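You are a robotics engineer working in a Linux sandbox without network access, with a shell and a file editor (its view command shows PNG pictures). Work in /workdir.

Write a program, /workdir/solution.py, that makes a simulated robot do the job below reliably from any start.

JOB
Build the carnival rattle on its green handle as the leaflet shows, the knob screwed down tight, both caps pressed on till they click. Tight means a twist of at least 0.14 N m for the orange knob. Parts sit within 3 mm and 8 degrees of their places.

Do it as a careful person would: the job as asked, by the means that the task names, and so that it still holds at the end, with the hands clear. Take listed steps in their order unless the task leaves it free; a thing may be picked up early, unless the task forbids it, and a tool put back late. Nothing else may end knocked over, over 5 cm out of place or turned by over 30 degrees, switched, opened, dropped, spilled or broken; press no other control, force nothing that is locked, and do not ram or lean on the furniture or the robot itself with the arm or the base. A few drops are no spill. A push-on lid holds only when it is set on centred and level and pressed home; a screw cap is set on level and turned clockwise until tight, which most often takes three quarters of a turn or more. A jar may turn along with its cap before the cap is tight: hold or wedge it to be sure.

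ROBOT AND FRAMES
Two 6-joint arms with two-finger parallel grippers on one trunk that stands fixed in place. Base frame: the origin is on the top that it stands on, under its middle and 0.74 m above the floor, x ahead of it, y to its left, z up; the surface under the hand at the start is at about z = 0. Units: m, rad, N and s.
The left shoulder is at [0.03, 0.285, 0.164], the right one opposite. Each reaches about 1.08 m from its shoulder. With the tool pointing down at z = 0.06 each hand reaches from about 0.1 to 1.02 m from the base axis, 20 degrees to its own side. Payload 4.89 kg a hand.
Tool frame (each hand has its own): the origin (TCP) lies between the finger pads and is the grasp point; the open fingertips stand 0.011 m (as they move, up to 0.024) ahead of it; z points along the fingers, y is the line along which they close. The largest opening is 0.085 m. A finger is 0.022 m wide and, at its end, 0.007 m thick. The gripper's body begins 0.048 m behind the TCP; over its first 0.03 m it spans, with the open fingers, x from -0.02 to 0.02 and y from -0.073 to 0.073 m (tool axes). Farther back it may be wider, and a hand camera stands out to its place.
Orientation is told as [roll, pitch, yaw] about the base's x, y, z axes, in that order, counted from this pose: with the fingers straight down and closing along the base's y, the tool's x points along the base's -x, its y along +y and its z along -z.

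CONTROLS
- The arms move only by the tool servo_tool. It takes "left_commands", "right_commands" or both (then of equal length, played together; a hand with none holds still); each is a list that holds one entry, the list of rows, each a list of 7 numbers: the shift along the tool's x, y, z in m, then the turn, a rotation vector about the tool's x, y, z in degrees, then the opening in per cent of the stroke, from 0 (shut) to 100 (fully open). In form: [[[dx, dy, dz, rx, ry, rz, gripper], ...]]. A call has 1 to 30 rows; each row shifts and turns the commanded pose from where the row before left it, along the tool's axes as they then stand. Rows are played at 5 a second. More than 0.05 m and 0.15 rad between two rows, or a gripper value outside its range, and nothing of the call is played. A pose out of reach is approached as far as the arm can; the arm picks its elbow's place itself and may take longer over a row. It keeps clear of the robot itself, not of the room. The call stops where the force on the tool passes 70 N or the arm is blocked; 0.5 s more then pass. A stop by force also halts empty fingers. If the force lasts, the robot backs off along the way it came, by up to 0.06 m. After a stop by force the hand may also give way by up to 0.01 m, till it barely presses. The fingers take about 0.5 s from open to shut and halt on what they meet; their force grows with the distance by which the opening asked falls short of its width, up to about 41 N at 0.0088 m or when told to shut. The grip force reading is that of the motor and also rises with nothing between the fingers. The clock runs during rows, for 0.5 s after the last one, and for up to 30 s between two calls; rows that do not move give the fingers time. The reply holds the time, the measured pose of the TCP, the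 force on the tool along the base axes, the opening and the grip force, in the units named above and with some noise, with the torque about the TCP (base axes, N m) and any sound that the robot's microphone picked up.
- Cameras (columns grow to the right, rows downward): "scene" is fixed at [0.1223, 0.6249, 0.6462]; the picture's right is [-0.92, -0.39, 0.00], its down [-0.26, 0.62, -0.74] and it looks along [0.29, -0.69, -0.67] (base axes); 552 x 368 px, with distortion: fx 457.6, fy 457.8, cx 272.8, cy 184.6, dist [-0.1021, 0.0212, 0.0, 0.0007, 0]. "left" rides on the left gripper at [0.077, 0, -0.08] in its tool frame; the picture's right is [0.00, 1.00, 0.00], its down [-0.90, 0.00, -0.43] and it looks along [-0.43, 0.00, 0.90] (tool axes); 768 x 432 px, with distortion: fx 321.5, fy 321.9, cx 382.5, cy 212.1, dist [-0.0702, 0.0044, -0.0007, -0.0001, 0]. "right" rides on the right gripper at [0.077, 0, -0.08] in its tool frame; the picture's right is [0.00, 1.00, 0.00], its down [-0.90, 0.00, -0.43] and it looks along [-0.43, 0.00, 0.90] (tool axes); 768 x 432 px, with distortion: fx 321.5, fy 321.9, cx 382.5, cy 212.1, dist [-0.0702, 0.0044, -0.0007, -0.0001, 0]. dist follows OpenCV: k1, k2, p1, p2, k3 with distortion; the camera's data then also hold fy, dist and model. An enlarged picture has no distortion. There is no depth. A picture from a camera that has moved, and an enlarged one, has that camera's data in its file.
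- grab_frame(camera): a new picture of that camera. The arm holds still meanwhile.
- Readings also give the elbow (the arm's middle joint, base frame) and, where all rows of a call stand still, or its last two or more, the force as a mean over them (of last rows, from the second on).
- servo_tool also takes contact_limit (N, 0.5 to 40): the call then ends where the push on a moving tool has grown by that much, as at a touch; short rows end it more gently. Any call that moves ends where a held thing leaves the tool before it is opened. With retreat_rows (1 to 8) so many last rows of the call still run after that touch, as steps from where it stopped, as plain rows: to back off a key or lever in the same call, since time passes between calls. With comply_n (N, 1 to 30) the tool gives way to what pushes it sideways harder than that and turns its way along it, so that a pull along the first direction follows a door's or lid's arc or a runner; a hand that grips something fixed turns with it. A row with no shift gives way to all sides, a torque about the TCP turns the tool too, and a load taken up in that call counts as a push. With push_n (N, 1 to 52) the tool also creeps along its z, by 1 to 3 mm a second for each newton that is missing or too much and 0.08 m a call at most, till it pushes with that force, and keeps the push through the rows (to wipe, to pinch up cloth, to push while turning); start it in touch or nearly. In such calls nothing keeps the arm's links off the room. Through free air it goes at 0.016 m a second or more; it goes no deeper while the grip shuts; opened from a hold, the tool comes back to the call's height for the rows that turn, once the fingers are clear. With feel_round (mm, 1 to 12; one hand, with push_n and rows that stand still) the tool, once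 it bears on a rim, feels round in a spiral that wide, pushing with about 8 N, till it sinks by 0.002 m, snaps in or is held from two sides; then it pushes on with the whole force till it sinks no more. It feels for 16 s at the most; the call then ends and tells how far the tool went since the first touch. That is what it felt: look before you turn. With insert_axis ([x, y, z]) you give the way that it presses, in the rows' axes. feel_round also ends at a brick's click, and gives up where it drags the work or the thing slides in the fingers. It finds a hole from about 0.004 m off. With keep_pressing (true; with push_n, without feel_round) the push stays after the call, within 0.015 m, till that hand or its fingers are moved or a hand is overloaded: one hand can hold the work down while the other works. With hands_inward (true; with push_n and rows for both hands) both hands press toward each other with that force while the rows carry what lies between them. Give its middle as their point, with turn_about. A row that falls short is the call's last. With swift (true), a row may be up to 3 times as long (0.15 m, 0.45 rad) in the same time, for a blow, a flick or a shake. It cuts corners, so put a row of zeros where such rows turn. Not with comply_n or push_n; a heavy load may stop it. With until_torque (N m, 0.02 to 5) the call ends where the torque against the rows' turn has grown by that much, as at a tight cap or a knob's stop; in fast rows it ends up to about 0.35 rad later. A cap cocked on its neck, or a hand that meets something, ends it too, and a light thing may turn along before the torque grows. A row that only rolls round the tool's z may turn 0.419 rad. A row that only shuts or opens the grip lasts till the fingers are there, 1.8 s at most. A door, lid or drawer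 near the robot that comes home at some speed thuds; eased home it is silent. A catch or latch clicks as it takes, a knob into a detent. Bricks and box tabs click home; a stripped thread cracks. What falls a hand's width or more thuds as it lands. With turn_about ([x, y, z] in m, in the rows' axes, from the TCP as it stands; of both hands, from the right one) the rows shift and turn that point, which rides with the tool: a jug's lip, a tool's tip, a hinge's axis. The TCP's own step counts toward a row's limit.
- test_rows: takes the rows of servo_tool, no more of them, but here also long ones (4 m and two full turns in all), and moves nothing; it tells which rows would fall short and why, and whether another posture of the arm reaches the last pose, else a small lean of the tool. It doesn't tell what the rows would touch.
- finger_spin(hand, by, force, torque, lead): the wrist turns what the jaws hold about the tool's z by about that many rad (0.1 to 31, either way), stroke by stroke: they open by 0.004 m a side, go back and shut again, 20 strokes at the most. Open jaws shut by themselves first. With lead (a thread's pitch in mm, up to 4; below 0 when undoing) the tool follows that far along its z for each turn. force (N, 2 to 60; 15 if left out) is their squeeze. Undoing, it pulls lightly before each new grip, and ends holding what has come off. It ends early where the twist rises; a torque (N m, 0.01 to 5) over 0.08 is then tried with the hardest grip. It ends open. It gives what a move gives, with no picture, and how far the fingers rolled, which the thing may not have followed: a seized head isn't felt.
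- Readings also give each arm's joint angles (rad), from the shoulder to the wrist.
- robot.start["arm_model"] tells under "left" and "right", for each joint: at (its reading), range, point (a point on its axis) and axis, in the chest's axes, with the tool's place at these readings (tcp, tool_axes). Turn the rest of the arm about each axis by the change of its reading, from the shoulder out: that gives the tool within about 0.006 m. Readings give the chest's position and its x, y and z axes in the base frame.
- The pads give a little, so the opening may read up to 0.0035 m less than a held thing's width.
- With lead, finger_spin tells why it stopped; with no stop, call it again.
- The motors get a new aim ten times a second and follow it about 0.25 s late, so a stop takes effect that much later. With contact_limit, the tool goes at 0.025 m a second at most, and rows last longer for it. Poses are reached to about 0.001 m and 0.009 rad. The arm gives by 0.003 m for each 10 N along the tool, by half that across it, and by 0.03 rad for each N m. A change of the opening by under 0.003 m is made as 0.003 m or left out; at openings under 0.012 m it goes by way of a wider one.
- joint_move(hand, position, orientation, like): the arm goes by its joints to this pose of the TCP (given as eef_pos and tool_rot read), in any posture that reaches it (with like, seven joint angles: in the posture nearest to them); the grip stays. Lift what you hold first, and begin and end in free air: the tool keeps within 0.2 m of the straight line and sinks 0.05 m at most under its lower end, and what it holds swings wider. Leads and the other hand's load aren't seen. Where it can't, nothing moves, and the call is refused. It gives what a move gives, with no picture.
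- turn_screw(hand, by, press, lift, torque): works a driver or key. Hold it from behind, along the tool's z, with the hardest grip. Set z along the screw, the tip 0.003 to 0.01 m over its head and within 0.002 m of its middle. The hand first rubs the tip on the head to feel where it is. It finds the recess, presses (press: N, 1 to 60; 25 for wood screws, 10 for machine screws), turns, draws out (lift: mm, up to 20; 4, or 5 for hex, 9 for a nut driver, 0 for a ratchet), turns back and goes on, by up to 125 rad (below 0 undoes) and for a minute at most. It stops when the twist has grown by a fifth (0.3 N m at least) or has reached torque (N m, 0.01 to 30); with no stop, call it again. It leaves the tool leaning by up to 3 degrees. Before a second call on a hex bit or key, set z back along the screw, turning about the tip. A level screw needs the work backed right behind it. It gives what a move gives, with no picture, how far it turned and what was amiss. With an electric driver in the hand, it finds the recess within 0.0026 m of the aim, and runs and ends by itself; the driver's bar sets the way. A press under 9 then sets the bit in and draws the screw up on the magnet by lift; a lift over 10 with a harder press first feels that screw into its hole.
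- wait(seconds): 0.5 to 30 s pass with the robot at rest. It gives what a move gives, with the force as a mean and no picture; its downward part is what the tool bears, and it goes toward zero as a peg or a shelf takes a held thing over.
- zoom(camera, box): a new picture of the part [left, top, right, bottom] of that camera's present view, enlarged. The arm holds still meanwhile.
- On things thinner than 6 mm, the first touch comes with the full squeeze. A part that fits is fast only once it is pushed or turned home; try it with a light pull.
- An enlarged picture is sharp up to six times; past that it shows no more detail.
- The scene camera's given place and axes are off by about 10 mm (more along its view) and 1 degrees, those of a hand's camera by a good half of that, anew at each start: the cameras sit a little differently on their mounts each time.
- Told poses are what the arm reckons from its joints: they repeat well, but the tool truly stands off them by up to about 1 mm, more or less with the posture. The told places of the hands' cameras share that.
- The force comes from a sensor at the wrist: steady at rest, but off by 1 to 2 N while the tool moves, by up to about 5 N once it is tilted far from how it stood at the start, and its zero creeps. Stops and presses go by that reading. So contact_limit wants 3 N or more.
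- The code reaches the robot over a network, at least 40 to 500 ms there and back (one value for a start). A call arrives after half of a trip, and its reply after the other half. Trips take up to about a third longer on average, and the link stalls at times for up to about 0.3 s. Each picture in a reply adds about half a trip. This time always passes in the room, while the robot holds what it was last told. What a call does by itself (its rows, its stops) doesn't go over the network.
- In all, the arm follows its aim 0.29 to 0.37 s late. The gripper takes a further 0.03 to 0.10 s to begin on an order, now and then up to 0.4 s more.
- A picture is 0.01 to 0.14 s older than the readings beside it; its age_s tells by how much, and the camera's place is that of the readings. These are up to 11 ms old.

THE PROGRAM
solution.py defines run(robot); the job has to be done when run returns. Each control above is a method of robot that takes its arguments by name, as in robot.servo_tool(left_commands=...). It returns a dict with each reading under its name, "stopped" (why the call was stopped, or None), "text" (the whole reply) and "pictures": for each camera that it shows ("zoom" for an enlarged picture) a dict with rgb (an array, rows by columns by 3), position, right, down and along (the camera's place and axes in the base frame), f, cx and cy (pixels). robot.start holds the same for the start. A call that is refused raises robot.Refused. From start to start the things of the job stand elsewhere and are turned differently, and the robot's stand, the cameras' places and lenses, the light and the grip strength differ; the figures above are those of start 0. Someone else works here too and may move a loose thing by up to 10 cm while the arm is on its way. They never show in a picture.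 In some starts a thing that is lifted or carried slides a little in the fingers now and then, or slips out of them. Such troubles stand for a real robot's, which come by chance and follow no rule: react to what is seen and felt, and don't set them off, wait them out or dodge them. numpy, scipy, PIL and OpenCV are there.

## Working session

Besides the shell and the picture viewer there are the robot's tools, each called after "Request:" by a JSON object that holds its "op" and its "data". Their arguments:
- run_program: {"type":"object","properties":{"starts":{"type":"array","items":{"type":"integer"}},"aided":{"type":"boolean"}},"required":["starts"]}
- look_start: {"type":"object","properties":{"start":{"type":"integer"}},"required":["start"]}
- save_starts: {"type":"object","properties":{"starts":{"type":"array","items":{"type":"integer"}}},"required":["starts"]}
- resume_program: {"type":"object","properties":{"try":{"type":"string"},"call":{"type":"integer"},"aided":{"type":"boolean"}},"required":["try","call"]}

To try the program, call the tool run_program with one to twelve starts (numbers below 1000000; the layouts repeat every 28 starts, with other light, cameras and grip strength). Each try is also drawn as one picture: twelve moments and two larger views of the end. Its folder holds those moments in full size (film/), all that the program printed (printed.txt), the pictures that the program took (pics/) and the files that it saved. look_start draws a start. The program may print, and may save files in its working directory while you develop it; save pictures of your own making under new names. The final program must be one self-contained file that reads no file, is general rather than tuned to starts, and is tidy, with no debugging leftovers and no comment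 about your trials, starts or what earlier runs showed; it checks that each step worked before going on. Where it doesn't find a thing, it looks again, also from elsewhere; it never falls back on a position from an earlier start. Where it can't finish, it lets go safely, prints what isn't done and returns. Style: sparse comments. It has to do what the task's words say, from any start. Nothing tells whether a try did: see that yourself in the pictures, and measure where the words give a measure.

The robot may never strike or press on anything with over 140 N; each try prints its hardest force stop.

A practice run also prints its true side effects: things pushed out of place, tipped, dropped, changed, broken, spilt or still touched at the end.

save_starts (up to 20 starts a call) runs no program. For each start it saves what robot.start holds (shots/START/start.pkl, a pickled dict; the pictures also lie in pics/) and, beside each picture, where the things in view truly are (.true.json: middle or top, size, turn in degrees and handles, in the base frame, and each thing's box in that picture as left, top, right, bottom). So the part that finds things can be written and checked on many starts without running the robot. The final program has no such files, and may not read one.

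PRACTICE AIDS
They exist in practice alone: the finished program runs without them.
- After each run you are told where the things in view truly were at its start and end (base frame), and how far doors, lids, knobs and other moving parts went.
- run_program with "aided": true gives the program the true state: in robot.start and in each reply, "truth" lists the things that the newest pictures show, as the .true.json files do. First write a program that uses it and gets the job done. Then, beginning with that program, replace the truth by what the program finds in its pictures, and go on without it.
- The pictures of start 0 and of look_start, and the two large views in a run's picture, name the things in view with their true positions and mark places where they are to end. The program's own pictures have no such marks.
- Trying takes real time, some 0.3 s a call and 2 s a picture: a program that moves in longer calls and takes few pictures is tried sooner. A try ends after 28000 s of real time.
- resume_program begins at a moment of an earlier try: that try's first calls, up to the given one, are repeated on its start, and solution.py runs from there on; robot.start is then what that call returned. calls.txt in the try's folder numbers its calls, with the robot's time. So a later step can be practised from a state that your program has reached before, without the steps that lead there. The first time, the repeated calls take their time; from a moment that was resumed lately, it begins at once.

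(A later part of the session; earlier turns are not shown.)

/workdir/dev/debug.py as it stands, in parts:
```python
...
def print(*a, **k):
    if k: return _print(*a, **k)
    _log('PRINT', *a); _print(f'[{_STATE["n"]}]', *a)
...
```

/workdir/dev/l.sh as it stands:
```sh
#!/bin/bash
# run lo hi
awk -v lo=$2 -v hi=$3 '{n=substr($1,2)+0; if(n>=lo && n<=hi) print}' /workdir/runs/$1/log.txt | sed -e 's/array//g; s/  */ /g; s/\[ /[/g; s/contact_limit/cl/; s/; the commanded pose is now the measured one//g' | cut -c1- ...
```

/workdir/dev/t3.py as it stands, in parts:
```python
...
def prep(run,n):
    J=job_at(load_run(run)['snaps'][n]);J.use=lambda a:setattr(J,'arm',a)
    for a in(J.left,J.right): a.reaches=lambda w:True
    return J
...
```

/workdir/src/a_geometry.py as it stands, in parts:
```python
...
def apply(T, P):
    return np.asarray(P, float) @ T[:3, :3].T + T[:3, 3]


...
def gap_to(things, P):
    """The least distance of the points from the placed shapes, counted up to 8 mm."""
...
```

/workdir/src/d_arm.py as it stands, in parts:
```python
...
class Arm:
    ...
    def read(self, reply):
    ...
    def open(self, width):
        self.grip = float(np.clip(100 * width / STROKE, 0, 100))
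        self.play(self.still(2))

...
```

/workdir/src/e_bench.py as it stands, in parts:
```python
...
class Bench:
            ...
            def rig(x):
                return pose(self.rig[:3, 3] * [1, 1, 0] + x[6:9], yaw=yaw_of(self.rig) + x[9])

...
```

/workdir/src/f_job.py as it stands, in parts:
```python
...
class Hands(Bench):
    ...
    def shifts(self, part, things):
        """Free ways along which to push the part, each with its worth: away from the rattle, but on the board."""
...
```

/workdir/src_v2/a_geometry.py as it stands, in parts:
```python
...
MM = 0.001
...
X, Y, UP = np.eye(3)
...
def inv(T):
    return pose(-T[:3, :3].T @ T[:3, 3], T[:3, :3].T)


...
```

```bash
cd /workdir && cat dev/debug.py dev/build.py dev/t3.py dev/lib.py dev/e_drop.py dev/plan1.py
```

```text
# ---- development only
import pickle, os, time, traceback
np.set_printoptions(suppress=True, linewidth=200, precision=2)
_LOG = open('log.txt', 'w')
_STATE = dict(n=0, t=0.0, pic=0, job=None)
def _log(*a):
    print(f'[{_STATE["n"]} {_STATE["t"]:.0f}s]', *a, file=_LOG); _LOG.flush()
_print = print
def print(*a, **k):
    if k: return _print(*a, **k)
    _log('PRINT', *a); _print(f'[{_STATE["n"]}]', *a)
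class _Spy:
    def __init__(s, robot): s._r = robot; s.start = robot.start; s.Refused = robot.Refused
    def __getattr__(s, name):
        f = getattr(s._r, name)
        def call(**k):
            _STATE['n'] += 1
            r = f(**k)
            _STATE['t'] = r.get('time_s', _STATE['t'])
            if name == 'test_rows':
                if 'every row' not in r['text']: _log('test_rows', r['text'][:160].replace('\n', ' '))
            elif name not in ('zoom', 'grab_frame'):
                h = k.get('hand') or ('left' if 'left_commands' in k else 'right' if 'right_commands' in k else _STATE['job'].arm.name)
                extra = [l for l in r['text'].split('\n') if not l.startswith(('left', 'right', 'time_s', 'chest'))]
                opts = {a: b for a, b in k.items() if 'commands' not in a}
                _log(' ', name[:5], h[0], len(k.get(h + '_commands', [[]])[0]), opts or '', 'p', np.array(r[h + '_eef_pos']) * 1e3, 'r', np.degrees(r[h + '_tool_rot']).round(1),
                     'F', np.array(r[h + '_wrist_force']), 'M', np.array(r[h + '_wrist_torque']), 'w', r[h + '_grip_width'], r['stopped'] or '', ' | '.join(extra)[:400])
            return r
        return call
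_views = []
_align = align
def align(views, shape, place, sigma, reaches=(10, 6, 4, 3), x=None):
    x, share = _align(views, shape, place, sigma, reaches, x)
    for v in views:
        v.fits = getattr(v, 'fits', {})
        if share >= v.fits.get(id(shape), (0, 0, -1))[2]: v.fits[id(shape)] = (shape, place(x, 0), share)
    return x, share
def _flush():
    while _views:
        n, tag, v = _views.pop(0)
        im = np.clip(v.rgb * 1.25, 0, 255).astype(np.uint8); txt = f'{n} {tag}'
        for shape, T, share in getattr(v, 'fits', {}).values():
            txt += f' {share:.2f}'
            i, uv, _, rim = seen_edges(v, shape, T)
            for (a, b), r in zip(uv, rim): cv2.circle(im, (int(a * 16), int(b * 16)), 14, (0, 255, 0) if r else (0, 255, 255), -1, cv2.LINE_AA, 4)
            J = _STATE['job']
            _log('   fit', n, tag, round(share, 2), len(i), (apply(inv(J.rig), T[:3, 3]) * 1e3, np.degrees(logr(inv(J.rig) @ T))) if J.rig is not None else '')
        cv2.putText(im, txt, (5, 18), 0, 0.6, (255, 255, 0), 2)
        cv2.imwrite(f'v{n:04d}.jpg', im[..., ::-1], [1, 85])
        _VIEWS[n] = dict(tag=tag, T=v.T, f=v.f, c=v.c, tool=v.tool, w=v.w, state=v.state)
_VIEWS = {}
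def _snapshot(J):
    return dict(rig=J.rig, spindle=J.spindle.T, post=J.post.T, arm=J.arm and J.arm.name,
                parts=[{k: v for k, v in p.__dict__.items() if k in ('T', 'fell', 'placed', 'clicked', 'done')} for p in J.parts],
                arms=[dict(aim=a.aim, exit=a.exit, grip=a.grip, mount=a.mount, held=a.held, part=a.part and J.parts.index(a.part),
                           lens=dict({k: v for k, v in a.lens.items() if k != 'rgb'}, shape=a.lens['rgb'].shape)) for a in (J.left, J.right)])
_view = Arm.view
def _spy_view(self, points=None):
    if not (_STACK and _STACK[-1].startswith('study')): _flush()
    v = _view(self, points)
    v.tool, v.w, v.state = self.T, self.width, _snapshot(_STATE['job'])
    _views.append((_STATE['n'], '/'.join(_STACK[-2:]), v))
    return v
Arm.view = _spy_view
_STACK, _SNAPS = [], {}
def _trace(cls, name):
    f = getattr(cls, name)
    def g(self, *a, **k):
        _flush()
        tag = name + ''.join(':' + x.name for x in a if hasattr(x, 'name'))
        _STACK.append(tag); _log('>' * len(_STACK), tag); _SNAPS[_STATE['n']] = _snapshot(self)
        try:
            r = f(self, *a, **k)
            _flush()
            if name == 'plan' and r:
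                ends = [(round(self.arm.heading(T @ G) / DEG), round(angle((T @ G)[:3, 2], -UP) / DEG)) for T, G in ((a[0].T, r.take), (r.goal, r.grasp)) if T is not None]
                _log('plan', self.arm.name, 'cost', round(r.cost, 2), 'heading/lean', ends, 'tilt', round(a[0].tilt(r.goal) / DEG), 'bite', round(r.bite / MM, 1), 'open', round((r.opening - r.width) / MM))
            if name in ('study', 'glance'): _log(name, a[0].name, (apply(inv(self.rig), a[0].T[:3, 3]) * 1e3, np.degrees(logr(inv(self.rig) @ a[0].T)).round(1), round(a[0].tilt(a[0].T) / DEG)) if r else None)
            if name == 'measure_hold': _log('held', self.arm.held[:3, 3] * 1e3, 'axis', np.degrees(self.arm.held[:2, 2]))
            if name == 'calibrate': _log('mount', self.arm.mount[:3, 3] * 1e3, 'rig', self.rig[:3, 3] * 1e3, yaw_of(self.rig) / DEG)
            return r
        except Trouble as e:
            if not hasattr(e, 'seen'): e.seen = 1; _log('TROUBLE', e)
            raise
        finally: _STACK.pop()
    setattr(cls, name, g)
for _n in ('find_rig calibrate scan glance study plan grasp measure_hold release set_aside sight_guide set_on confirm fit clear_site '
           'tighten press_home hand_over sweep finish').split():
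    if hasattr(Job, _n): _trace(Job, _n)
_init = Job.__init__
def _spy_init(self, robot):
    _STATE['job'] = self
    S = globals().get('RESUME')
    if S:
        robot.start = dict(robot.start, pictures={n: dict(a['lens'], rgb=np.zeros(a['lens']['shape'])) for n, a in zip(('left', 'right'), S['arms'])}, arm_model={n: dict(point=[[0.06, y, 0]]) for n, y in (('left', 0.42), ('right', -0.42))})
    _init(self, robot)
    if S:
        _STATE['n'] = S['n']; self.build = self.assemble
        self.rig, self.spindle.T, self.post.T, self.arm = S['rig'], S['spindle'], S['post'], S['arm'] and getattr(self, S['arm'])
        for p, d in zip(self.parts, S['parts']): p.__dict__.update(d)
        for a, d in zip((self.left, self.right), S['arms']):
            a.__dict__.update({k: v for k, v in d.items() if k != 'lens'}); a.part = None if d['part'] is None else self.parts[d['part']]
Job.__init__ = _spy_init
_run = run
def run(robot):
    t = time.process_time()
    try:
        globals().get('experiment', _run)(_Spy(robot))
    except Exception:
        print(traceback.format_exc()[-900:])
    _flush(); _SNAPS[_STATE['n']] = _snapshot(_STATE['job'])
    pickle.dump(dict(views=_VIEWS, snaps=_SNAPS), open('debug.pkl', 'wb'))
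    print('end', round(_STATE['t']), 's, cpu', round(time.process_time() - t))
import sys,glob,pickle,base64,argparse
a=argparse.ArgumentParser();a.add_argument('--final',action='store_true');a.add_argument('--resume',nargs=2);a.add_argument('--exp');a=a.parse_args()
s=''.join(open(f).read() for f in sorted(glob.glob('/workdir/src/*.py')))
if not a.final:
    s+=open('/workdir/dev/debug.py').read()
    if a.resume:
        S=pickle.load(open(f'/workdir/runs/{a.resume[0]}/debug.pkl','rb'))['snaps'][int(a.resume[1])];S['n']=int(a.resume[1])
        s+=f'import base64\nRESUME = pickle.loads(base64.b64decode({base64.b64encode(pickle.dumps(S))!r}))\n'
    if a.exp: s+=open(a.exp).read()
open('/workdir/solution.py','w').write(s);compile(s,'solution.py','exec');print(len(s.split('\n')),'lines')
exec(open('/workdir/dev/plan1.py').read().split("if __name__")[0])
def prep(run,n):
    J=job_at(load_run(run)['snaps'][n]);J.use=lambda a:setattr(J,'arm',a)
    for a in(J.left,J.right): a.reaches=lambda w:True
    return J
def show_drag(J,p):
    t=time.time()
    for arm in (J.right,J.left):
        J.arm=arm
        for T,s in islice(J.sweeps(p),2): print('  drag',arm.name,round(arm.heading(T)/DEG),round(angle(T[:3,2],-UP)/DEG),apply(inv(J.rig),T[:3,3])*1e3,s@J.rig[:3,:3]*1e3,f'{time.time()-t:.1f}s')
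def show_over(J,p):
    t=time.time();pl=J.plan(p,any_way,lambda k:J.offers(p,k))
    print('  over',desc(J,p,pl),pl and (pl.grasp[:3,3]*1e3,pl.sequel.take[:3,3]*1e3,round(J.other(J.arm).heading(pl.goal@pl.sequel.take)/DEG)),f'{time.time()-t:.1f}s')
if __name__=='__main__':
    J=prep('023_start24',61);p=J.caps[1];J.arm=J.right;t=time.time()
    for pl in J.picks(p,J.things(p),righting,8):
        T=p.T@pl.take;print(round(pl.cost,2),round(J.arm.heading(T)/DEG),T[:3,2],round(np.linalg.norm(backed(T,.195)[:2,3]-J.arm.base[:2]),3),round(pl.bite*1e3,1))
    print(time.time()-t)
    J=prep('023_start24',447);show_drag(J,J.caps[1])
    J=prep('023_start23',197);p=J.tongue;print('edge tongue');show_over(J,p);show_drag(J,p)
    J=prep('023_start27',240);p=J.tongue;p.T=J.rig@pose((.1,-.0497,.0125))@p.sides[0];print('flat tongue');show_over(J,p);show_drag(J,p)
    p.T=J.rig@pose((-.12,.1,.0125),yaw=.3)@p.sides[0];print('flat, open');show_over(J,p)
    p=J.checked;p.T=J.rig@p.home@FLIP;print('checked flipped');show_over(J,p)
    J=world(0);p=J.blue
    for S in p.sides[:3]:
        p.T=J.rig@shifted(pose((-.13,.05,0),yaw=.2)@S,UP*(.011-p.bottom(S)));J.cog.T=J.block.T=None;print('blue');show_over(J,p)
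import pickle,glob,sys,os,json,time
for _f in sorted(glob.glob('/workdir/src/*.py')): exec(compile(open(_f).read(),_f,'exec'))
np.set_printoptions(suppress=True,linewidth=200,precision=2)
def overlay(view,items,scale=1):
    im=np.clip(view.rgb*1.3,0,255).astype(np.uint8)
    if scale!=1: im=cv2.resize(im,None,fx=scale,fy=scale,interpolation=cv2.INTER_CUBIC)
    for shape,T in items:
        i,uv,n,rim=seen_edges(view,shape,T)
        for (u,v),r in zip((uv+.5)*scale-.5,rim): cv2.circle(im,(int(u*16),int(v*16)),14,(0,255,0) if r else (0,255,255),-1,cv2.LINE_AA,4)
    return im
def save(ims,cols=2,out='/tmp/m.png'):
    ims=list(ims)
    H=max(i.shape[0] for i in ims);W=max(i.shape[1] for i in ims)
    ims=[np.pad(i,((0,H-i.shape[0]),(0,W-i.shape[1]),(0,0))) for i in ims]
    while len(ims)%cols: ims.append(ims[0]*0)
    cv2.imwrite(out,np.vstack([np.hstack(ims[i:i+cols]) for i in range(0,len(ims),cols)])[...,::-1])
class FakeRobot:
    class Refused(Exception): pass
    def __init__(s,n=0): s.start=pickle.load(open(f'/workdir/shots/{n}/start.pkl','rb'))
def load_run(run):
    D=pickle.load(open(f'/workdir/runs/{run}/debug.pkl','rb'))
    files=sorted(glob.glob(f'/workdir/runs/{run}/pics/*.png'),key=lambda f:int(os.path.basename(f).split('_')[0]))
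    files=[f for f in files if not os.path.basename(f).startswith('000')]
    D['files']=dict(zip(sorted(D['views']),files[-len(D['views']):])) if len(files)>=len(D['views']) else None
    return D
def job_at(S):
    J=Job(FakeRobot(0));J.rig,J.spindle.T,J.post.T,J.arm=S['rig'],S.get('spindle',S.get('handle')),S.get('post',S['rig']),S['arm'] and getattr(J,S['arm'])
    for p,d in zip(J.parts,S['parts']): p.__dict__.update(d)
    for a,d in zip((J.left,J.right),S['arms']):
        a.__dict__.update({k:v for k,v in d.items() if k!='lens'});a.part=None if d['part'] is None else J.parts[d['part']]
        a.lens=dict(d['lens'],rgb=np.zeros(d['lens']['shape']))
    J.__dict__.update(S.get('extra',{}))
    return J
def view_at(D,n):
    d=D['views'][n];J=job_at(d['state']);J.arm.T,J.arm.width=d['tool'],d['w']
    rgb=cv2.imread(D['files'][n])[...,::-1].copy()
    if 'zoom' not in D['files'][n]:
        lens=J.arm.lens;K=np.array([[lens['f'],0,lens['cx']],[0,lens['fy'],lens['cy']],[0,0,1]],float)
        wide=np.round(np.array(rgb.shape[1::-1])*1.15).astype(int);flat=np.array([[lens['f'],0,wide[0]/2],[0,lens['f'],wide[1]/2],[0,0,1]])
        rgb=cv2.remap(rgb,*cv2.initUndistortRectifyMap(K,np.array(lens['dist'],float),None,flat,tuple(wide),cv2.CV_32FC1),cv2.INTER_LINEAR)
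    return J,View(dict(rgb=rgb,f=d['f'],cx=d['c'][0],cy=d['c'][1]),d['T'])

# ---- practice of drop recovery
_DROPS = {}
_play = Arm.play
def _drop_play(self, rows, **options):
    part = self.part
    if part and part.name in _DROPS and not options:
        k = _DROPS[part.name]
        if k < len(rows) - 1:
            del _DROPS[part.name]
            rows = [list(r) for r in rows[:k + 2]][-30:] if k + 2 <= 30 else None
            if rows:
                for r in rows[k:]: r[6] = min(100, 100 * (self.width + 0.004) / STROKE)
                self.read(self.robot.servo_tool(**{self.name + '_commands': [rows]}))
            else:
                self.read(self.robot.servo_tool(**{self.name + '_commands': [[[0] * 6 + [100 * (self.width + 0.004) / STROKE]] * 2]}))
            _log('DROP', part.name, self.T[:3, 3] * 1e3)
            _print('dropped', part.name, 'at call', _STATE['n'], 'z', round(self.T[2, 3] * 1e3))
            return _play(self, self.still(3))
        _DROPS[part.name] -= len(rows)
    return _play(self, rows, **options)
Arm.play = _drop_play
_KEYS = dict(zip('blue cog block tongue checked washer knob first second'.split(), 'blue cog block tongue checked washer knob cap cap'.split()))
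def experiment(robot):
    rng = np.random.default_rng(int(robot.start['pictures']['scene']['rgb'].sum()) + DROP_SEED)
    for p in kit():
        if rng.random() < DROP_RATE.get(p.name, DROP_RATE[None]): _DROPS[p.name] = int(rng.integers(6, 30))
    inner = robot._r
    class Tap:
        start, Refused = inner.start, inner.Refused
        def __getattr__(s, name):
            def call(**k):
                r = getattr(inner, name)(**k)
                J = _STATE['job']
                if name == 'grab_frame' and J.rig is not None and 'truth' in r:
                    for p in J.parts:
                        if p.fell is not None and p.T is None:
                            for t in (r['truth']['things'] if isinstance(r['truth'], dict) and 'things' in r['truth'] else r['truth']):
                                try:
                                    if _KEYS[p.name.split()[0]] in t['name']:
                                        _log('TRUTH', t['name'], apply(inv(J.rig), t.get('centre', t.get('middle'))) * 1e3, {a: b for a, b in t.items() if a in ('yaw', 'tilt', 'foot_top_z')})
                                except Exception as e: _log('TRUTH?', repr(t)[:200])
                return r
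            return call
    robot._r = Tap()
    _run(robot)
DROP_SEED = 0
DROP_RATE = {None: 0.4}
exec(open('/workdir/dev/lib.py').read())
sys.path.insert(0,'/workdir');from show_truth import load
NAMES=dict(zip(['blue side plate','yellow cog','purple slotted block','thin wooden tongue','red checked side plate','white washer','orange knob'],range(7)))
def world(n):
    J=Job(FakeRobot(n));T=load(n);ref=[t for t in T if t['name']=='thin wooden tongue']
    H=np.array(ref[0]['centre'][:2])+[-0.13,0.055] if ref else np.array([t for t in T if t['name']=='red checked side plate'][0]['centre'][:2])+[-0.13,0.243]
    J.rig=J.spindle.T=J.post.T=pose([*H,0],yaw=-np.pi/2);k=7
    for t in T:
        if t['name']=='pink cap': p=J.parts[k];k+=1
        elif t['name'] in NAMES: p=J.parts[NAMES[t['name']]]
        else: continue
        ax=Y if abs(t['centre'][0]-H[0]-.19)<.01 else -X
        p.T=pose(t['centre'],rotv(ax*t['tilt']*DEG)@rotv(UP*t['yaw']*DEG))
    for p in J.parts:
        if p.home is not None: p.T=J.rig@p.home
    J.use=lambda a:setattr(J,'arm',a);J.arm=J.left;J.locate=lambda p:None
    for a in(J.left,J.right): a.reaches=lambda w:True
    return J
def desc(J,p,plan):
    if not plan: return 'NONE'
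    return f'{J.arm.name[0]}'+'>'.join(f'{J.arm.heading(T@plan.grasp)/DEG:.0f}/{angle((T@plan.grasp)[:3,2],-UP)/DEG:.0f}' for T in (p.T,plan.goal))+f' c{plan.cost:.1f} b{plan.bite*1e3:.1f}'
if __name__=='__main__':
  for n in map(int,sys.argv[1:]):
    J=world(n);out=[];t=time.time()
    def aside(p):
        plan=J.plan(p,righting,onto(J.free_places(p)))
        out.append(f'ASIDE {p.name} {desc(J,p,plan)}'+(f' to {apply(inv(J.rig),plan.goal[:3,3])[:2]*1e3}' if plan else ''))
        if plan: p.T=plan.goal
        return bool(plan)
    J.set_aside=aside
    for p in J.parts:
        if not p.long and p.T is not None: J.clear_site(p)
    for p in J.parts:
        seat=J.seat(p)
        if p.T is not None:
            plan=J.plan(p,upright,onto([seat@turned(UP,360*k/p.turns) for k in range(p.turns)]),J.threaded(p))
            if plan is None or plan.cost>1.3 or len(sys.argv)<4: out.append(f'{p.name} {desc(J,p,plan)}')
        p.T=seat
    print(n,f'{time.time()-t:.0f}s',' | '.join(out),flush=True)
```

```bash
cd /workdir && python3 dev/build.py && python3 dev/plan1.py 24 23 27 2 5 2>&1 | cut -c1-700
```

```text
1762 lines
24 11s washer r0/0>45/0 c1.8 b4.0
23 23s ASIDE first cap l-61/6>-60/6 c0.6 b6.2 to [240. -10.] | washer r0/0>45/0 c1.8 b4.0 | knob l-160/21>-45/21 c1.4 b9.5
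27 28s ASIDE first cap l-65/0>-30/0 c0.5 b7.0 to [-110.   40.] | washer r0/0>45/0 c1.8 b4.0 | knob r166/21>45/21 c1.5 b8.5
2 21s washer r0/0>45/0 c1.8 b4.0 | first cap l-131/14>-30/14 c1.7 b5.2
5 17s washer r0/0>45/0 c1.8 b4.0 | first cap r121/10>30/10 c1.3 b6.0
```

Request:
{"op": "run_program", "data": {"starts": [24,23,27]}}

```text
start 24: the program ran to its end; ended at 778 s after 346 calls; force stops 0; side effects: none; picture: runs/024_start24/film.png
truly, at the start (base frame, m): blue side plate middle [0.368, 0.072, 0.04], turned -90.0 degrees; yellow cog middle [0.311, -0.056, 0.023], turned 4.0 degrees; purple slotted block middle [0.217, 0.123, 0.023], turned -154.0 degrees; thin wooden tongue middle [0.368, -0.12, 0.026], turned -90.0 degrees; red checked side plate middle [0.368, -0.308, 0.022], turned -90.0 degrees; white washer middle [0.298, -0.255, 0.021], turned -90.0 degrees; orange knob middle [0.334, -0.164, 0.02], turned -155.0 degrees; rattle leaflet middle [0.559, -0.036, 0.133], turned -84.0 degrees; teal painting t-shirt middle [0.52, -0.614, 0.036], its own corners (two of the hem, then the upper outer ends) [[0.599, -0.61, 0.005], [0.527, -0.618, 0.005], [0.471, -0.516, 0.005], [0.575, -0.691, 0.005]], the middle of its top edge [0.436, -0.591, 0.009], 20% lying open; shirt basket middle [0.523, -0.605, 0.045], turned 90.0 degrees; rattle handle middle [0.238, -0.065, 0.082], turned -90.0 degrees; rattle work board middle [0.293, -0.12, 0.05], turned -90.0 degrees; folded teal t-shirt middle [0.263, -0.655, 0.031], turned -89.0 degrees
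truly, at the end (base frame, m): blue side plate middle [0.239, -0.123, 0.117], turned -90.0 degrees; yellow cog middle [0.238, -0.065, 0.114], turned -2.0 degrees; purple slotted block middle [0.239, -0.183, 0.114], turned -89.0 degrees; thin wooden tongue middle [0.239, -0.136, 0.113], turned -89.0 degrees; red checked side plate middle [0.239, -0.123, 0.129], turned -90.0 degrees; white washer middle [0.238, -0.065, 0.134], turned -25.0 degrees; orange knob middle [0.238, -0.065, 0.147], turned 89.0 degrees; pink cap middle [0.25, -0.184, 0.139], turned 12.0 degrees; pink cap middle [0.229, -0.184, 0.139], turned 163.0 degrees; teal painting t-shirt middle [0.52, -0.614, 0.036], its own corners (two of the hem, then the upper outer ends) [[0.599, -0.61, 0.005], [0.527, -0.618, 0.005], [0.471, -0.516, 0.005], [0.575, -0.691, 0.005]], the middle of its top edge [0.436, -0.591, 0.009], 20% lying open; shirt basket middle [0.523, -0.605, 0.045], turned 90.0 degrees; folded teal t-shirt middle [0.263, -0.655, 0.031], turned -89.0 degrees; folded teal t-shirt middle [0.273, -0.651, 0.01], turned -91.0 degrees
[346] end 778 s, cpu 50

start 23: the program ran to its end; ended at 722 s after 374 calls; force stops 0; side effects: none; picture: runs/024_start23/film.png
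truly, at the start (base frame, m): blue side plate middle [0.418, 0.272, 0.04], turned -90.0 degrees; yellow cog middle [0.261, -0.043, 0.023], turned -53.0 degrees; purple slotted block middle [0.266, 0.307, 0.023], turned -11.0 degrees; thin wooden tongue middle [0.418, 0.08, 0.026], turned -90.0 degrees; red checked side plate middle [0.418, -0.108, 0.022], turned -90.0 degrees; white washer middle [0.348, -0.055, 0.021], turned -90.0 degrees; orange knob middle [0.336, 0.052, 0.02], turned 125.0 degrees; pink cap middle [0.256, 0.044, 0.017], turned -91.0 degrees; pink cap middle [0.348, -0.119, 0.017], turned -52.0 degrees; rattle leaflet middle [0.626, 0.161, 0.133], turned -92.0 degrees; rattle work board middle [0.343, 0.08, 0.05], turned -90.0 degrees
truly, at the end (base frame, m): blue side plate middle [0.289, 0.078, 0.117], turned -90.0 degrees; yellow cog middle [0.288, 0.135, 0.114], turned -2.0 degrees; purple slotted block middle [0.289, 0.017, 0.114], turned -90.0 degrees; thin wooden tongue middle [0.289, 0.065, 0.113], turned -90.0 degrees; red checked side plate middle [0.289, 0.077, 0.129], turned -90.0 degrees; white washer middle [0.288, 0.135, 0.134], turned -44.0 degrees; orange knob middle [0.288, 0.135, 0.147], turned -122.0 degrees; pink cap middle [0.299, 0.016, 0.139], turned -122.0 degrees; pink cap middle [0.278, 0.016, 0.139], turned -83.0 degrees; red tape gun middle [0.187, -0.686, 0.029], turned 10.0 degrees; carton leaflet middle [0.527, -0.97, 0.133], turned -90.0 degrees; folded teal t-shirt middle [0.313, -0.455, 0.031], turned -89.0 degrees; brown carton left top flap middle [0.278, -0.86, 0.008], turned to 0.0 degrees (shut 90.0, open 0.0); folded teal t-shirt middle [0.323, -0.451, 0.01], turned -91.0 degrees
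truly, parts that move: brown carton left top flap turns from 90 (shut) to 0 (open) degrees: 0 at the start, 0 to 0 on the way, 0 at the end
[76] Trying again: the blue plate did not go on
[160] Trying again: the tongue slipped out of the fingers
[179] Trying again: the tongue slipped out of the fingers
[374] end 722 s, cpu 51

start 27: the program ran to its end; ended at 754 s after 327 calls; force stops 0; side effects: none; picture: runs/024_start27/film.png
truly, at the start (base frame, m): blue side plate middle [0.418, 0.172, 0.04], turned -90.0 degrees; yellow cog middle [0.268, -0.129, 0.023], turned -132.0 degrees; purple slotted block middle [0.252, 0.137, 0.023], turned 15.0 degrees; thin wooden tongue middle [0.418, -0.02, 0.026], turned -90.0 degrees; red checked side plate middle [0.418, -0.208, 0.022], turned -90.0 degrees; white washer middle [0.348, -0.155, 0.021], turned -90.0 degrees; orange knob middle [0.335, -0.062, 0.02], turned 151.0 degrees; pink cap middle [0.269, -0.027, 0.017], turned -35.0 degrees; pink cap middle [0.265, -0.196, 0.017], turned 2.0 degrees; rattle leaflet middle [0.613, -0.012, 0.133], turned -84.0 degrees; teal painting t-shirt middle [0.57, -0.514, 0.036], its own corners (two of the hem, then the upper outer ends) [[0.649, -0.51, 0.005], [0.577, -0.518, 0.005], [0.521, -0.416, 0.005], [0.625, -0.591, 0.005]], the middle of its top edge [0.486, -0.491, 0.009], 20% lying open; shirt basket middle [0.573, -0.505, 0.045], turned 90.0 degrees; rattle handle middle [0.288, 0.035, 0.082], turned -90.0 degrees; rattle work board middle [0.343, -0.02, 0.05], turned -90.0 degrees
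truly, at the end (base frame, m): blue side plate middle [0.288, -0.023, 0.117], turned -89.0 degrees; yellow cog middle [0.288, 0.035, 0.114], turned -179.0 degrees; purple slotted block middle [0.289, -0.084, 0.114], turned -90.0 degrees; thin wooden tongue middle [0.288, -0.036, 0.113], turned -90.0 degrees; red checked side plate middle [0.288, -0.024, 0.129], turned -89.0 degrees; white washer middle [0.288, 0.035, 0.134], turned -136.0 degrees; orange knob middle [0.288, 0.035, 0.147], turned 121.0 degrees; pink cap middle [0.278, -0.085, 0.139], turned 24.0 degrees; pink cap middle [0.299, -0.085, 0.139], turned 8.0 degrees; folded teal t-shirt middle [0.313, -0.555, 0.031], turned -89.0 degrees; folded teal t-shirt middle [0.323, -0.551, 0.01], turned -91.0 degrees; teal painting t-shirt middle [0.57, -0.514, 0.036], its own corners (two of the hem, then the upper outer ends) [[0.649, -0.51, 0.005], [0.577, -0.518, 0.005], [0.521, -0.416, 0.005], [0.625, -0.591, 0.005]], the middle of its top edge [0.486, -0.491, 0.009], 20% lying open; red tape gun middle [0.187, -0.786, 0.029], turned 10.0 degrees; shirt basket middle [0.573, -0.505, 0.045], turned 90.0 degrees
[214] Trying again: the knob is no longer where it was
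[327] end 754 s, cpu 49
```

View /workdir/runs/024_start24/film.png

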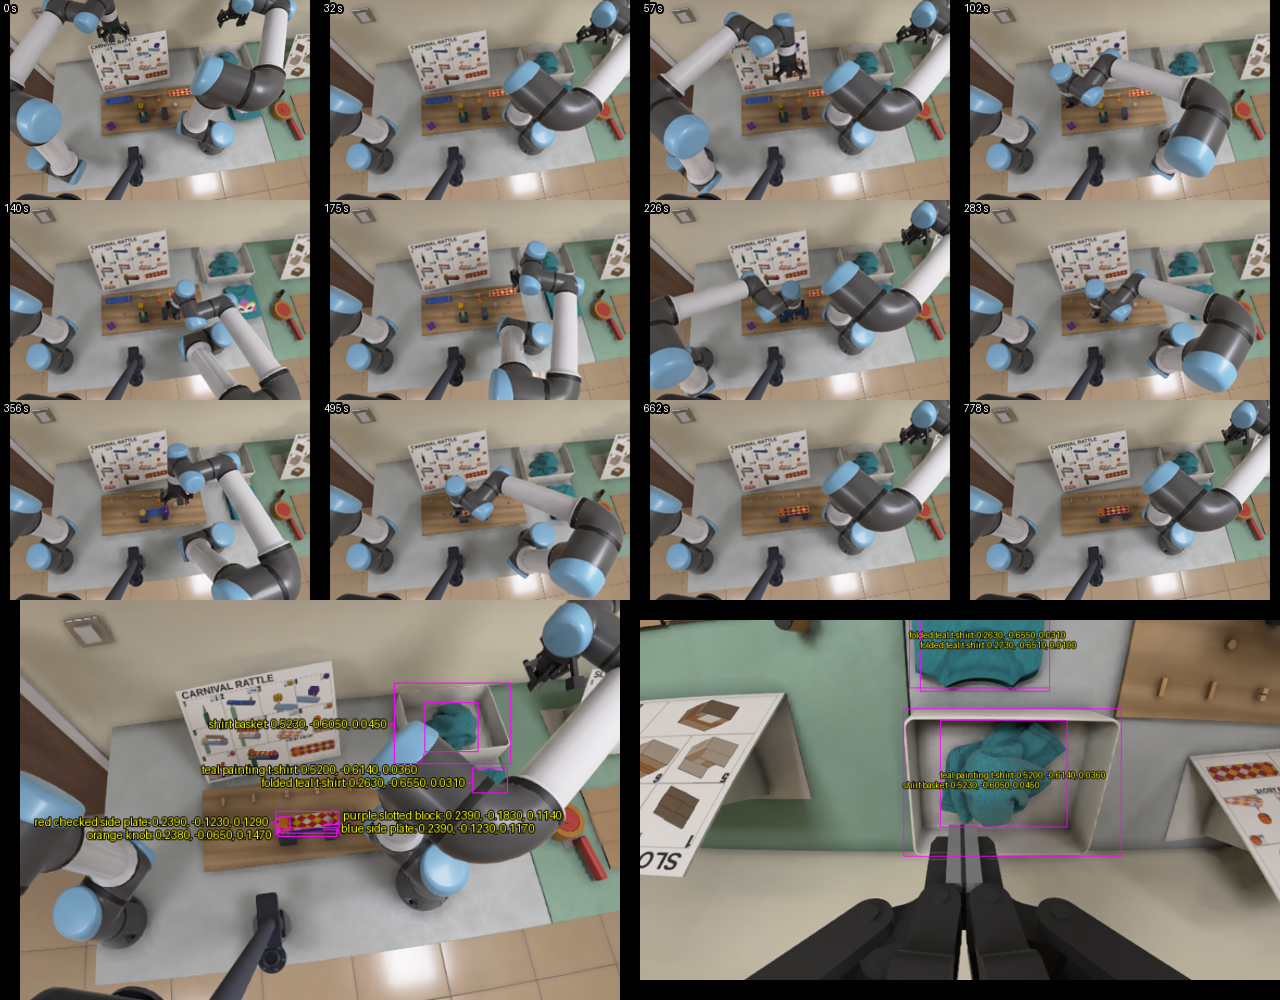

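```bash
cd /workdir && grep -E "TROUBLE|\] plan |finge |snap|set_aside|sweep" runs/024_start24/log.txt | cut -c1-220; echo; dev/l.sh 024_start23 58 92 230
```

```text
[40 68s] >> set_aside:first cap
[41 68s] plan right cost 0.09 heading/lean [(82, 0), (45, 0)] tilt 0 bite 7.0 open 10
[54 102s]    fit 54 set_aside:first cap/measure_hold 0.7 136 (array([-110.49,   40.65,  190.11]), array([-0.25,  0.37, 60.16]))
[62 121s] >> set_aside:second cap
[63 121s] plan right cost 1.78 heading/lean [(90, 6), (120, 6)] tilt 0 bite 6.0 open 10
[75 156s]    fit 75 set_aside:second cap/measure_hold 0.69 139 (array([269.88,  60.43, 191.59]), array([ -0.01,  -0.14, 120.66]))
[85 179s] plan left cost 0.31 heading/lean [(-90, 0), (-90, 0)] tilt 0 bite 9.5 open 10
[117 245s] plan right cost 0.54 heading/lean [(49, 0), (45, 0)] tilt 0 bite 18.0 open 10
[143 298s] plan left cost 0.23 heading/lean [(-64, 0), (0, 0)] tilt 0 bite 16.0 open 10
[170 356s] plan right cost 0.57 heading/lean [(90, 0), (90, 0)] tilt 0 bite 16.0 open 10
[202 412s] plan right cost 0.17 heading/lean [(90, 0), (90, 0)] tilt 0 bite 9.5 open 10
[229 462s] plan right cost 1.83 heading/lean [(0, 0), (45, 0)] tilt 0 bite 4.0 open 10
[254 505s] plan right cost 0.45 heading/lean [(160, 0), (45, 0)] tilt 0 bite 11.0 open 10
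[284 628s]   finge r 0 {'hand': 'right', 'by': 31, 'force': 15, 'torque': 0.25, 'lead': 1.0} p [237.8 -64.8 164.8] r [   0.5    0.3 -104.4] F [-0.1 -0.4 -0.5] M [ 0.06 -0.03 -0.01] w 0.0418  fingers rolled: 18.326 | stro
[285 652s]   finge r 0 {'hand': 'right', 'by': 31, 'force': 15, 'torque': 0.25, 'lead': 1.0} p [238.1 -64.2 165. ] r [-0.2 -0.1 73.2] F [ 0.  -0.5  0. ] M [ 0.07 -0.01 -0.01] w 0.0428 the twist at the wrist rose to the t
[289 660s] plan left cost 0.46 heading/lean [(-45, 0), (-15, 0)] tilt 0 bite 7.0 open 10
[315 719s]   servo r 6 {'push_n': 20} p [ 250.8 -184.1  167.9] r [-0.1  0.1 90.3] F [-3.2 -1.3 18.8] M [-0.11  0.03 -0.01] w 0.0  heard: snap
[318 722s] plan right cost 0.46 heading/lean [(45, 0), (15, 0)] tilt 0 bite 7.0 open 10
[343 771s]   servo r 6 {'push_n': 20} p [ 229.  -184.6  168. ] r [ 0.2  0.2 89.9] F [-4.  -2.1 19.8] M [-0.12  0.07 -0.01] w 0.0  heard: snap

[58 98s] servo l 4 p [270.3 -101. 210.4] r [0.1 -6.7 -60. ] F [0. -0.1 -0.2] M [0.02 0. 0. ] w 0.0211 
[58 98s] > clear_site:second cap
[58 98s] > fit:blue plate
[58 98s] >> plan:blue plate
[59 98s] plan left cost 0.33 heading/lean [(-90, 0), (-90, 0)] tilt 0 bite 9.5 open 10
[59 98s] >> grasp:blue plate
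[60 103s] servo l 12 p [416.9 272.2 208.9] r [0.1 -0.2 -89.7] F [-0.3 -0.2 0.4] M [0.04 -0.05 0.02] w 0.048 
[61 108s] servo l 21 {'cl': 8} p [417.2 272.3 108.9] r [0.2 -0.1 -89.7] F [-0.1 0.3 0.8] M [-0.04 -0.02 0.02] w 0.048 
[62 111s] servo l 10 {'cl': 6} p [417.1 272. 64.7] r [0.2 -0.1 -89.7] F [-0.1 0.6 1. ] M [-0.1 -0.02 0.02] w 0.048 
[62 111s] >>> glance:blue plate
[63 111s] fit 63 grasp:blue plate/glance:blue plate 0.97 455 (([-136.68, 130.81, 22.28]), ([0.08, 0.04, -0.05]))
[63 111s] glance blue plate (([-136.68, 130.81, 22.28]), ([0.1, 0. , -0. ]), 0)
[64 112s] servo l 4 p [418. 272. 64.5] r [-0.2 -0.2 -90.1] F [-0.2 0.7 0.3] M [-0.09 -0.02 0. ] w 0.048 
[65 115s] servo l 10 {'cl': 6} p [417.7 271.7 38.7] r [-0.2 -0.2 -90.1] F [0. 0.3 0.8] M [-0.04 0.02 0.03] w 0.048 
[66 117s] servo l 2 p [417.9 271.6 38.9] r [0. 0. -89.8] F [-0.4 0.6 3.2] M [-0.14 -0.06 0. ] w 0.0376 
[67 119s] servo l 6 p [417.9 271.7 58.3] r [0. 0.2 -89.8] F [-0.1 0.4 0. ] M [-0.05 0.01 0. ] w 0.0376 
[68 120s] servo l 4 p [416.9 272. 108.8] r [0. 0.2 -89.8] F [0.1 0.6 0.1] M [-0.07 0.02 0. ] w 0.0376 
[69 122s] servo l 4 p [417. 272.1 207.4] r [-0.1 0.2 -89.8] F [-0.3 0.4 -0.1] M [-0.04 -0.04 -0.01] w 0.0376 
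[69 122s] >> set_on:blue plate
[69 122s] >>> sight_guide:blue plate
[70 124s] servo l 9 p [253.1 76.5 207.9] r [-0.1 0. -89.8] F [0.1 0.7 0.4] M [-0.09 0.02 0. ] w 0.0376 
[71 124s] fit 71 set_on:blue plate/sight_guide:blue plate 0.96 117 (([-0.18, -0. , 0.09]), ([-0.03, 0.01, 0. ]))
[71 124s] >>> sight_guide:blue plate
[72 125s] servo l 2 p [253. 46.7 207.7] r [-0.1 0.1 -89.8] F [-0.2 0.5 0.4] M [-0.06 0. 0.01] w 0.0376 
[73 125s] fit 73 set_on:blue plate/sight_guide:blue plate 0.98 112 (([-0.28, -0.28, 0.04]), ([0.03, -0.03, 0.05]))
[73 125s] >>> measure_hold
[74 125s] fit 74 set_on:blue plate/measure_hold 0.93 323 (([87.71, -35.01, 191. ]), ([-0.44, 0.07, -0.04]))
[74 125s] held [0.35 0.02 16.42] axis [0.05 0.32]
[75 127s] servo l 4 p [287.6 76.7 172.6] r [0.5 -0.3 -89.8] F [-0.2 0.5 0.6] M [-0.08 -0.02 0.02] w 0.0376 
[76 134s] servo l 30 {'cl': 8} p [288.9 76.5 118.1] r [0.7 -0.7 -89.8] F [0. 0.7 0.7] M [-0.04 0.03 0.04] w 0.0376 stopped in row 30 (left hand): the force on the tool changed by as much as was asked; the commanded pose now lies o
[76 134s] TROUBLE the blue plate did not go on
[76 134s] PRINT Trying again: the blue plate did not go on
[77 136s] servo l 5 p [288.4 76.8 137.7] r [0.7 -0.7 -89.8] F [-0.3 0.8 -0.2] M [-0.09 -0.04 -0.01] w 0.0376 
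[78 137s] servo l 3 p [287.4 76.8 172.6] r [0.7 -0.7 -89.8] F [0. 0.4 -0.3] M [-0.06 0. 0. ] w 0.0376 
[79 138s] servo l 2 p [287.4 76.9 208.6] r [0.7 -0.7 -89.8] F [-0.2 0.5 0. ] M [-0.06 -0.03 -0.01] w 0.0376 
[79 138s] > fit:blue plate
[79 138s] >> plan:blue plate
[80 138s] plan left cost 0.11 heading/lean [(-90, 0)] tilt 0 bite 1000.0 open -38
[80 138s] >> set_on:blue plate
[80 138s] >>> sight_guide:blue plate
[81 139s] servo l 2 p [252.6 76.8 208.1] r [0.4 0.1 -89.9] F [0.2 0.2 0.6] M [-0.01 0.03 0. ] w 0.0376 
[82 139s] fit 82 set_on:blue plate/sight_guide:blue plate 0.87 106 (([-0.47, -0.13, 0.15]), ([-0.02, 0.01, -0.04]))
[82 139s] >>> sight_guide:blue plate
[83 140s] servo l 2 p [252.4 46.7 207.6] r [0.3 0.1 -89.9] F [0. 0.8 -0.2] M [-0.09 0.01 0.01] w 0.0376 
[84 140s] fit 84 set_on:blue plate/sight_guide:blue plate 0.98 113 (([-0.25, -0.39, 0.03]), ([0. , -0.09, 0.08]))
[84 140s] >>> measure_hold
[85 140s] fit 85 set_on:blue plate/measure_hold 0.9 319 (([87.69, -35.52, 191.09]), ([-0.14, -0.99, -0.02]))
[85 140s] held [0.36 -0. 16.23] axis [1.1 0.43]
[86 142s] servo l 4 p [287.3 77.5 172.5] r [0.6 0.8 -89.9] F [-0.3 0.4 0.5] M [-0.06 -0.04 0.02] w 0.0376 
[87 144s] servo l 4 p [287.4 77. 172.3] r [0.4 1.2 -89.9] F [-0.1 0.4 0.3] M [-0.05 0. 0.01] w 0.0376 
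[88 151s] servo l 30 {'cl': 8} p [287.4 77.5 117.8] r [0.4 1.2 -89.9] F [-0.1 0.8 0.2] M [-0.1 0. 0.02] w 0.0376 
[89 152s] servo l 2 {'cl': 8} p [287.5 77.4 116. ] r [0.4 1.1 -90. ] F [0.1 0.1 1.7] M [-0.12 0.08 0. ] w 0.0376 
[89 152s] >>> release
[90 153s] servo l 2 p [287.3 77.2 115.1] r [0.4 1.1 -90. ] F [0.4 0.6 0.9] M [-0.09 0.05 0.01] w 0.0451 
[91 154s] servo l 6 p [287.2 77.3 135. ] r [0.4 1.1 -90. ] F [0. 0.2 0.2] M [-0.04 0. 0. ] w 0.0451 
[92 156s] servo l 4 p [286.9 76.2 185.4] r [0.4 1.1 -89.9] F [-0.1 0.4 0.4] M [-0.07 -0.01 0. ] w 0.0451 
```

```bash
cd /workdir && cp -r src src_v3 && cat > /tmp/t.py <<'E'
exec(open('/workdir/dev/t3.py').read().split("if __name__=='__main__':\n    J=prep")[0])
J=prep('023_start24',447);p=J.caps[1];J.arm=J.right
print(apply(inv(J.rig),p.T[:3,3])*1e3,[ (q.name,q.T is not None) for q in J.parts])
things=J.things(p)
S=list(J.shifts(p,things));print(len(S))
for w,l,wo in S: print(w@J.rig[:3,:3],l,round(wo,3))
P = apply(p.T, p.shape.points[::4]) + UP * MM
print(gap_to(things,P))
E
python3 /tmp/t.py
```

```text
[141.95 -12.07  17.08] [('blue plate', True), ('cog', True), ('block', True), ('tongue', True), ('checked plate', True), ('washer', True), ('knob', True), ('first cap', True), ('second cap', True)]
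36
[1. 0. 0.] 0.04 0.017
[1. 0. 0.] 0.07 0.04
[1. 0. 0.] 0.1 0.063
[0.97 0.26 0.  ] 0.04 0.013
[0.97 0.26 0.  ] 0.07 0.041
[0.97 0.26 0.  ] 0.1 0.067
[0.87 0.5  0.  ] 0.04 0.014
[0.87 0.5  0.  ] 0.07 0.04
[0.87 0.5  0.  ] 0.1 0.065
[0.71 0.71 0.  ] 0.04 0.014
[0.71 0.71 0.  ] 0.07 0.041
[0.5  0.87 0.  ] 0.04 0.009
[0.26 0.97 0.  ] 0.04 0.013
[0.26 0.97 0.  ] 0.07 0.039
[0.26 0.97 0.  ] 0.1 0.071
[0. 1. 0.] 0.04 0.01
[0. 1. 0.] 0.07 0.046
[0. 1. 0.] 0.1 0.074
[-0. -1.  0.] 0.04 0.024
[-0. -1.  0.] 0.07 -0.004
[-0. -1.  0.] 0.1 -0.044
[ 0.26 -0.97  0.  ] 0.04 0.022
[ 0.26 -0.97  0.  ] 0.07 0.0
[ 0.26 -0.97  0.  ] 0.1 -0.036
[ 0.5  -0.87  0.  ] 0.04 0.024
[ 0.5  -0.87  0.  ] 0.07 0.011
[ 0.5  -0.87  0.  ] 0.1 -0.015
[ 0.71 -0.71  0.  ] 0.04 0.024
[ 0.71 -0.71  0.  ] 0.07 0.033
[ 0.71 -0.71  0.  ] 0.1 0.014
[ 0.87 -0.5   0.  ] 0.04 0.021
[ 0.87 -0.5   0.  ] 0.07 0.043
[ 0.87 -0.5   0.  ] 0.1 0.052
[ 0.97 -0.26  0.  ] 0.04 0.02
[ 0.97 -0.26  0.  ] 0.07 0.042
[ 0.97 -0.26  0.  ] 0.1 0.065
0.0031555704570363496
```

```bash
cd /workdir && for r in runs/01[89]* runs/02*; do grep -B1 -E "TROUBLE.*(slipped|slid)" $r/log.txt | grep -v "^--" | grep -v DROP | cut -c1-260 | sed "s|^|${r#runs/} |"; done | grep -v "^023" ; grep -n -B6 -A3 "TROUBLE.*slipped" runs/024_start23/log.txt | cut -c1-330
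```

```text
022_start15 [127 243s]   servo r 4  p [368.6 -82.8 115.1] r [-0.1 -0.5 90. ] F [ 0.1 -0.1 -0.2] M [0.01 0.02 0.  ] w 0.0 stopped in row 4 (right hand): the held thing left the tool; the commanded pose is now the measured one stopped in row 4 (right hand): the held thing l
022_start15 [127 243s] TROUBLE the tongue slipped out of the fingers
022_start17 [147 283s]   servo l 4  p [417.9  -7.7 116. ] r [  0.3   0.  -90.5] F [ 0.1 -0.1  0.1] M [0.01 0.02 0.01] w 0.0 stopped in row 4 (left hand): the held thing left the tool; the commanded pose is now the measured one stopped in row 4 (left hand): the held thing 
022_start17 [147 283s] TROUBLE the tongue slipped out of the fingers
024_start23 [160 285s]   servo l 6  p [418.5  93.   66. ] r [  0.2  -0.1 -89.7] F [-0.3  0.3  0.3] M [-0.04 -0.04 -0.01] w 0.0 stopped in row 6 (left hand): the held thing left the tool; the commanded pose is now the measured one stopped in row 6 (left hand): the held thi
024_start23 [160 285s] TROUBLE the tongue slipped out of the fingers
024_start23 [179 311s]   servo l 5  p [417.8  92.1  65.9] r [  0.1  -0.1 -89.7] F [-0.1  0.6  0.1] M [-0.07  0.01  0.  ] w 0.0 stopped in row 5 (left hand): the held thing left the tool; the commanded pose is now the measured one stopped in row 5 (left hand): the held thi
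024_start23 [179 311s] TROUBLE the tongue slipped out of the fingers
246-[156 279s] >>> glance:tongue
247-[157 279s]    fit 157 grasp:tongue/glance:tongue 0.99 306 (array([ 55.65, 129.96,  26.36]), array([ 0.09, -0.19, -0.02]))
248-[157 279s] glance tongue (array([ 55.65, 129.96,  26.36]), array([ 0.1, -0.2, -0. ]), 0)
249-[158 282s]   servo l 10 {'contact_limit': 6} p [418.4  93.6  45.9] r [  0.2  -0.1 -89.8] F [-0.2  0.3  0.4] M [-0.03 -0.02  0.01] w 0.0128  
250-[159 283s]   servo l 2  p [418.3  93.6  45.9] r [  0.2  -0.1 -89.8] F [-0.7  0.5  0.7] M [-0.07 -0.02 -0.02] w 0.0029  
251-[160 285s]   servo l 6  p [418.5  93.   66. ] r [  0.2  -0.1 -89.7] F [-0.3  0.3  0.3] M [-0.04 -0.04 -0.01] w 0.0 stopped in row 6 (left hand): the held thing left the tool; the commanded pose is now the measured one stopped in row 6 (left hand): the held thing left the tool; the commanded pose is now the measured one
252:[160 285s] TROUBLE the tongue slipped out of the fingers
253-[160 285s] PRINT Trying again: the tongue slipped out of the fingers
254-[161 286s]   servo l 6  p [417.9  93.   85.7] r [  0.2  -0.1 -89.8] F [-0.3  0.5 -0.2] M [-0.07 -0.04  0.  ] w 0.0  
255-[162 288s]   servo l 3  p [417.8  93.3 115.8] r [  0.2  -0.1 -89.8] F [0.2 0.6 0. ] M [-0.09  0.03 -0.01] w 0.0  
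--
284-[175 305s] >>> glance:tongue
285-[176 305s]    fit 176 grasp:tongue/glance:tongue 0.95 309 (array([ 56.61, 128.88,  26.56]), array([-0.12, -0.14,  0.06]))
286-[176 305s] glance tongue (array([ 56.61, 128.88,  26.56]), array([-0.1, -0.1,  0.1]), 0)
287-[177 308s]   servo l 10 {'contact_limit': 6} p [417.6  91.5  45.6] r [  0.   -0.1 -89.7] F [-0.2  0.4  0.5] M [-0.04 -0.03  0.03] w 0.0131  
288-[178 309s]   servo l 2  p [417.6  91.5  45.7] r [  0.   -0.1 -89.7] F [-0.1  0.3  0.8] M [-0.05 -0.03  0.04] w 0.0029  
289-[179 311s]   servo l 5  p [417.8  92.1  65.9] r [  0.1  -0.1 -89.7] F [-0.1  0.6  0.1] M [-0.07  0.01  0.  ] w 0.0 stopped in row 5 (left hand): the held thing left the tool; the commanded pose is now the measured one stopped in row 5 (left hand): the held thing left the tool; the commanded pose is now the measured one
290:[179 311s] TROUBLE the tongue slipped out of the fingers
291-[179 311s] PRINT Trying again: the tongue slipped out of the fingers
292-[180 312s]   servo l 5  p [417.3  92.3  85.8] r [  0.1  -0.1 -89.7] F [-0.4  0.5  0.1] M [-0.08 -0.06  0.  ] w 0.0  
293-[181 314s]   servo l 3  p [417.1  93.2 116.2] r [  0.1  -0.1 -89.7] F [-0.5  0.3  0. ] M [-0.03 -0.06 -0.01] w 0.0  
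```

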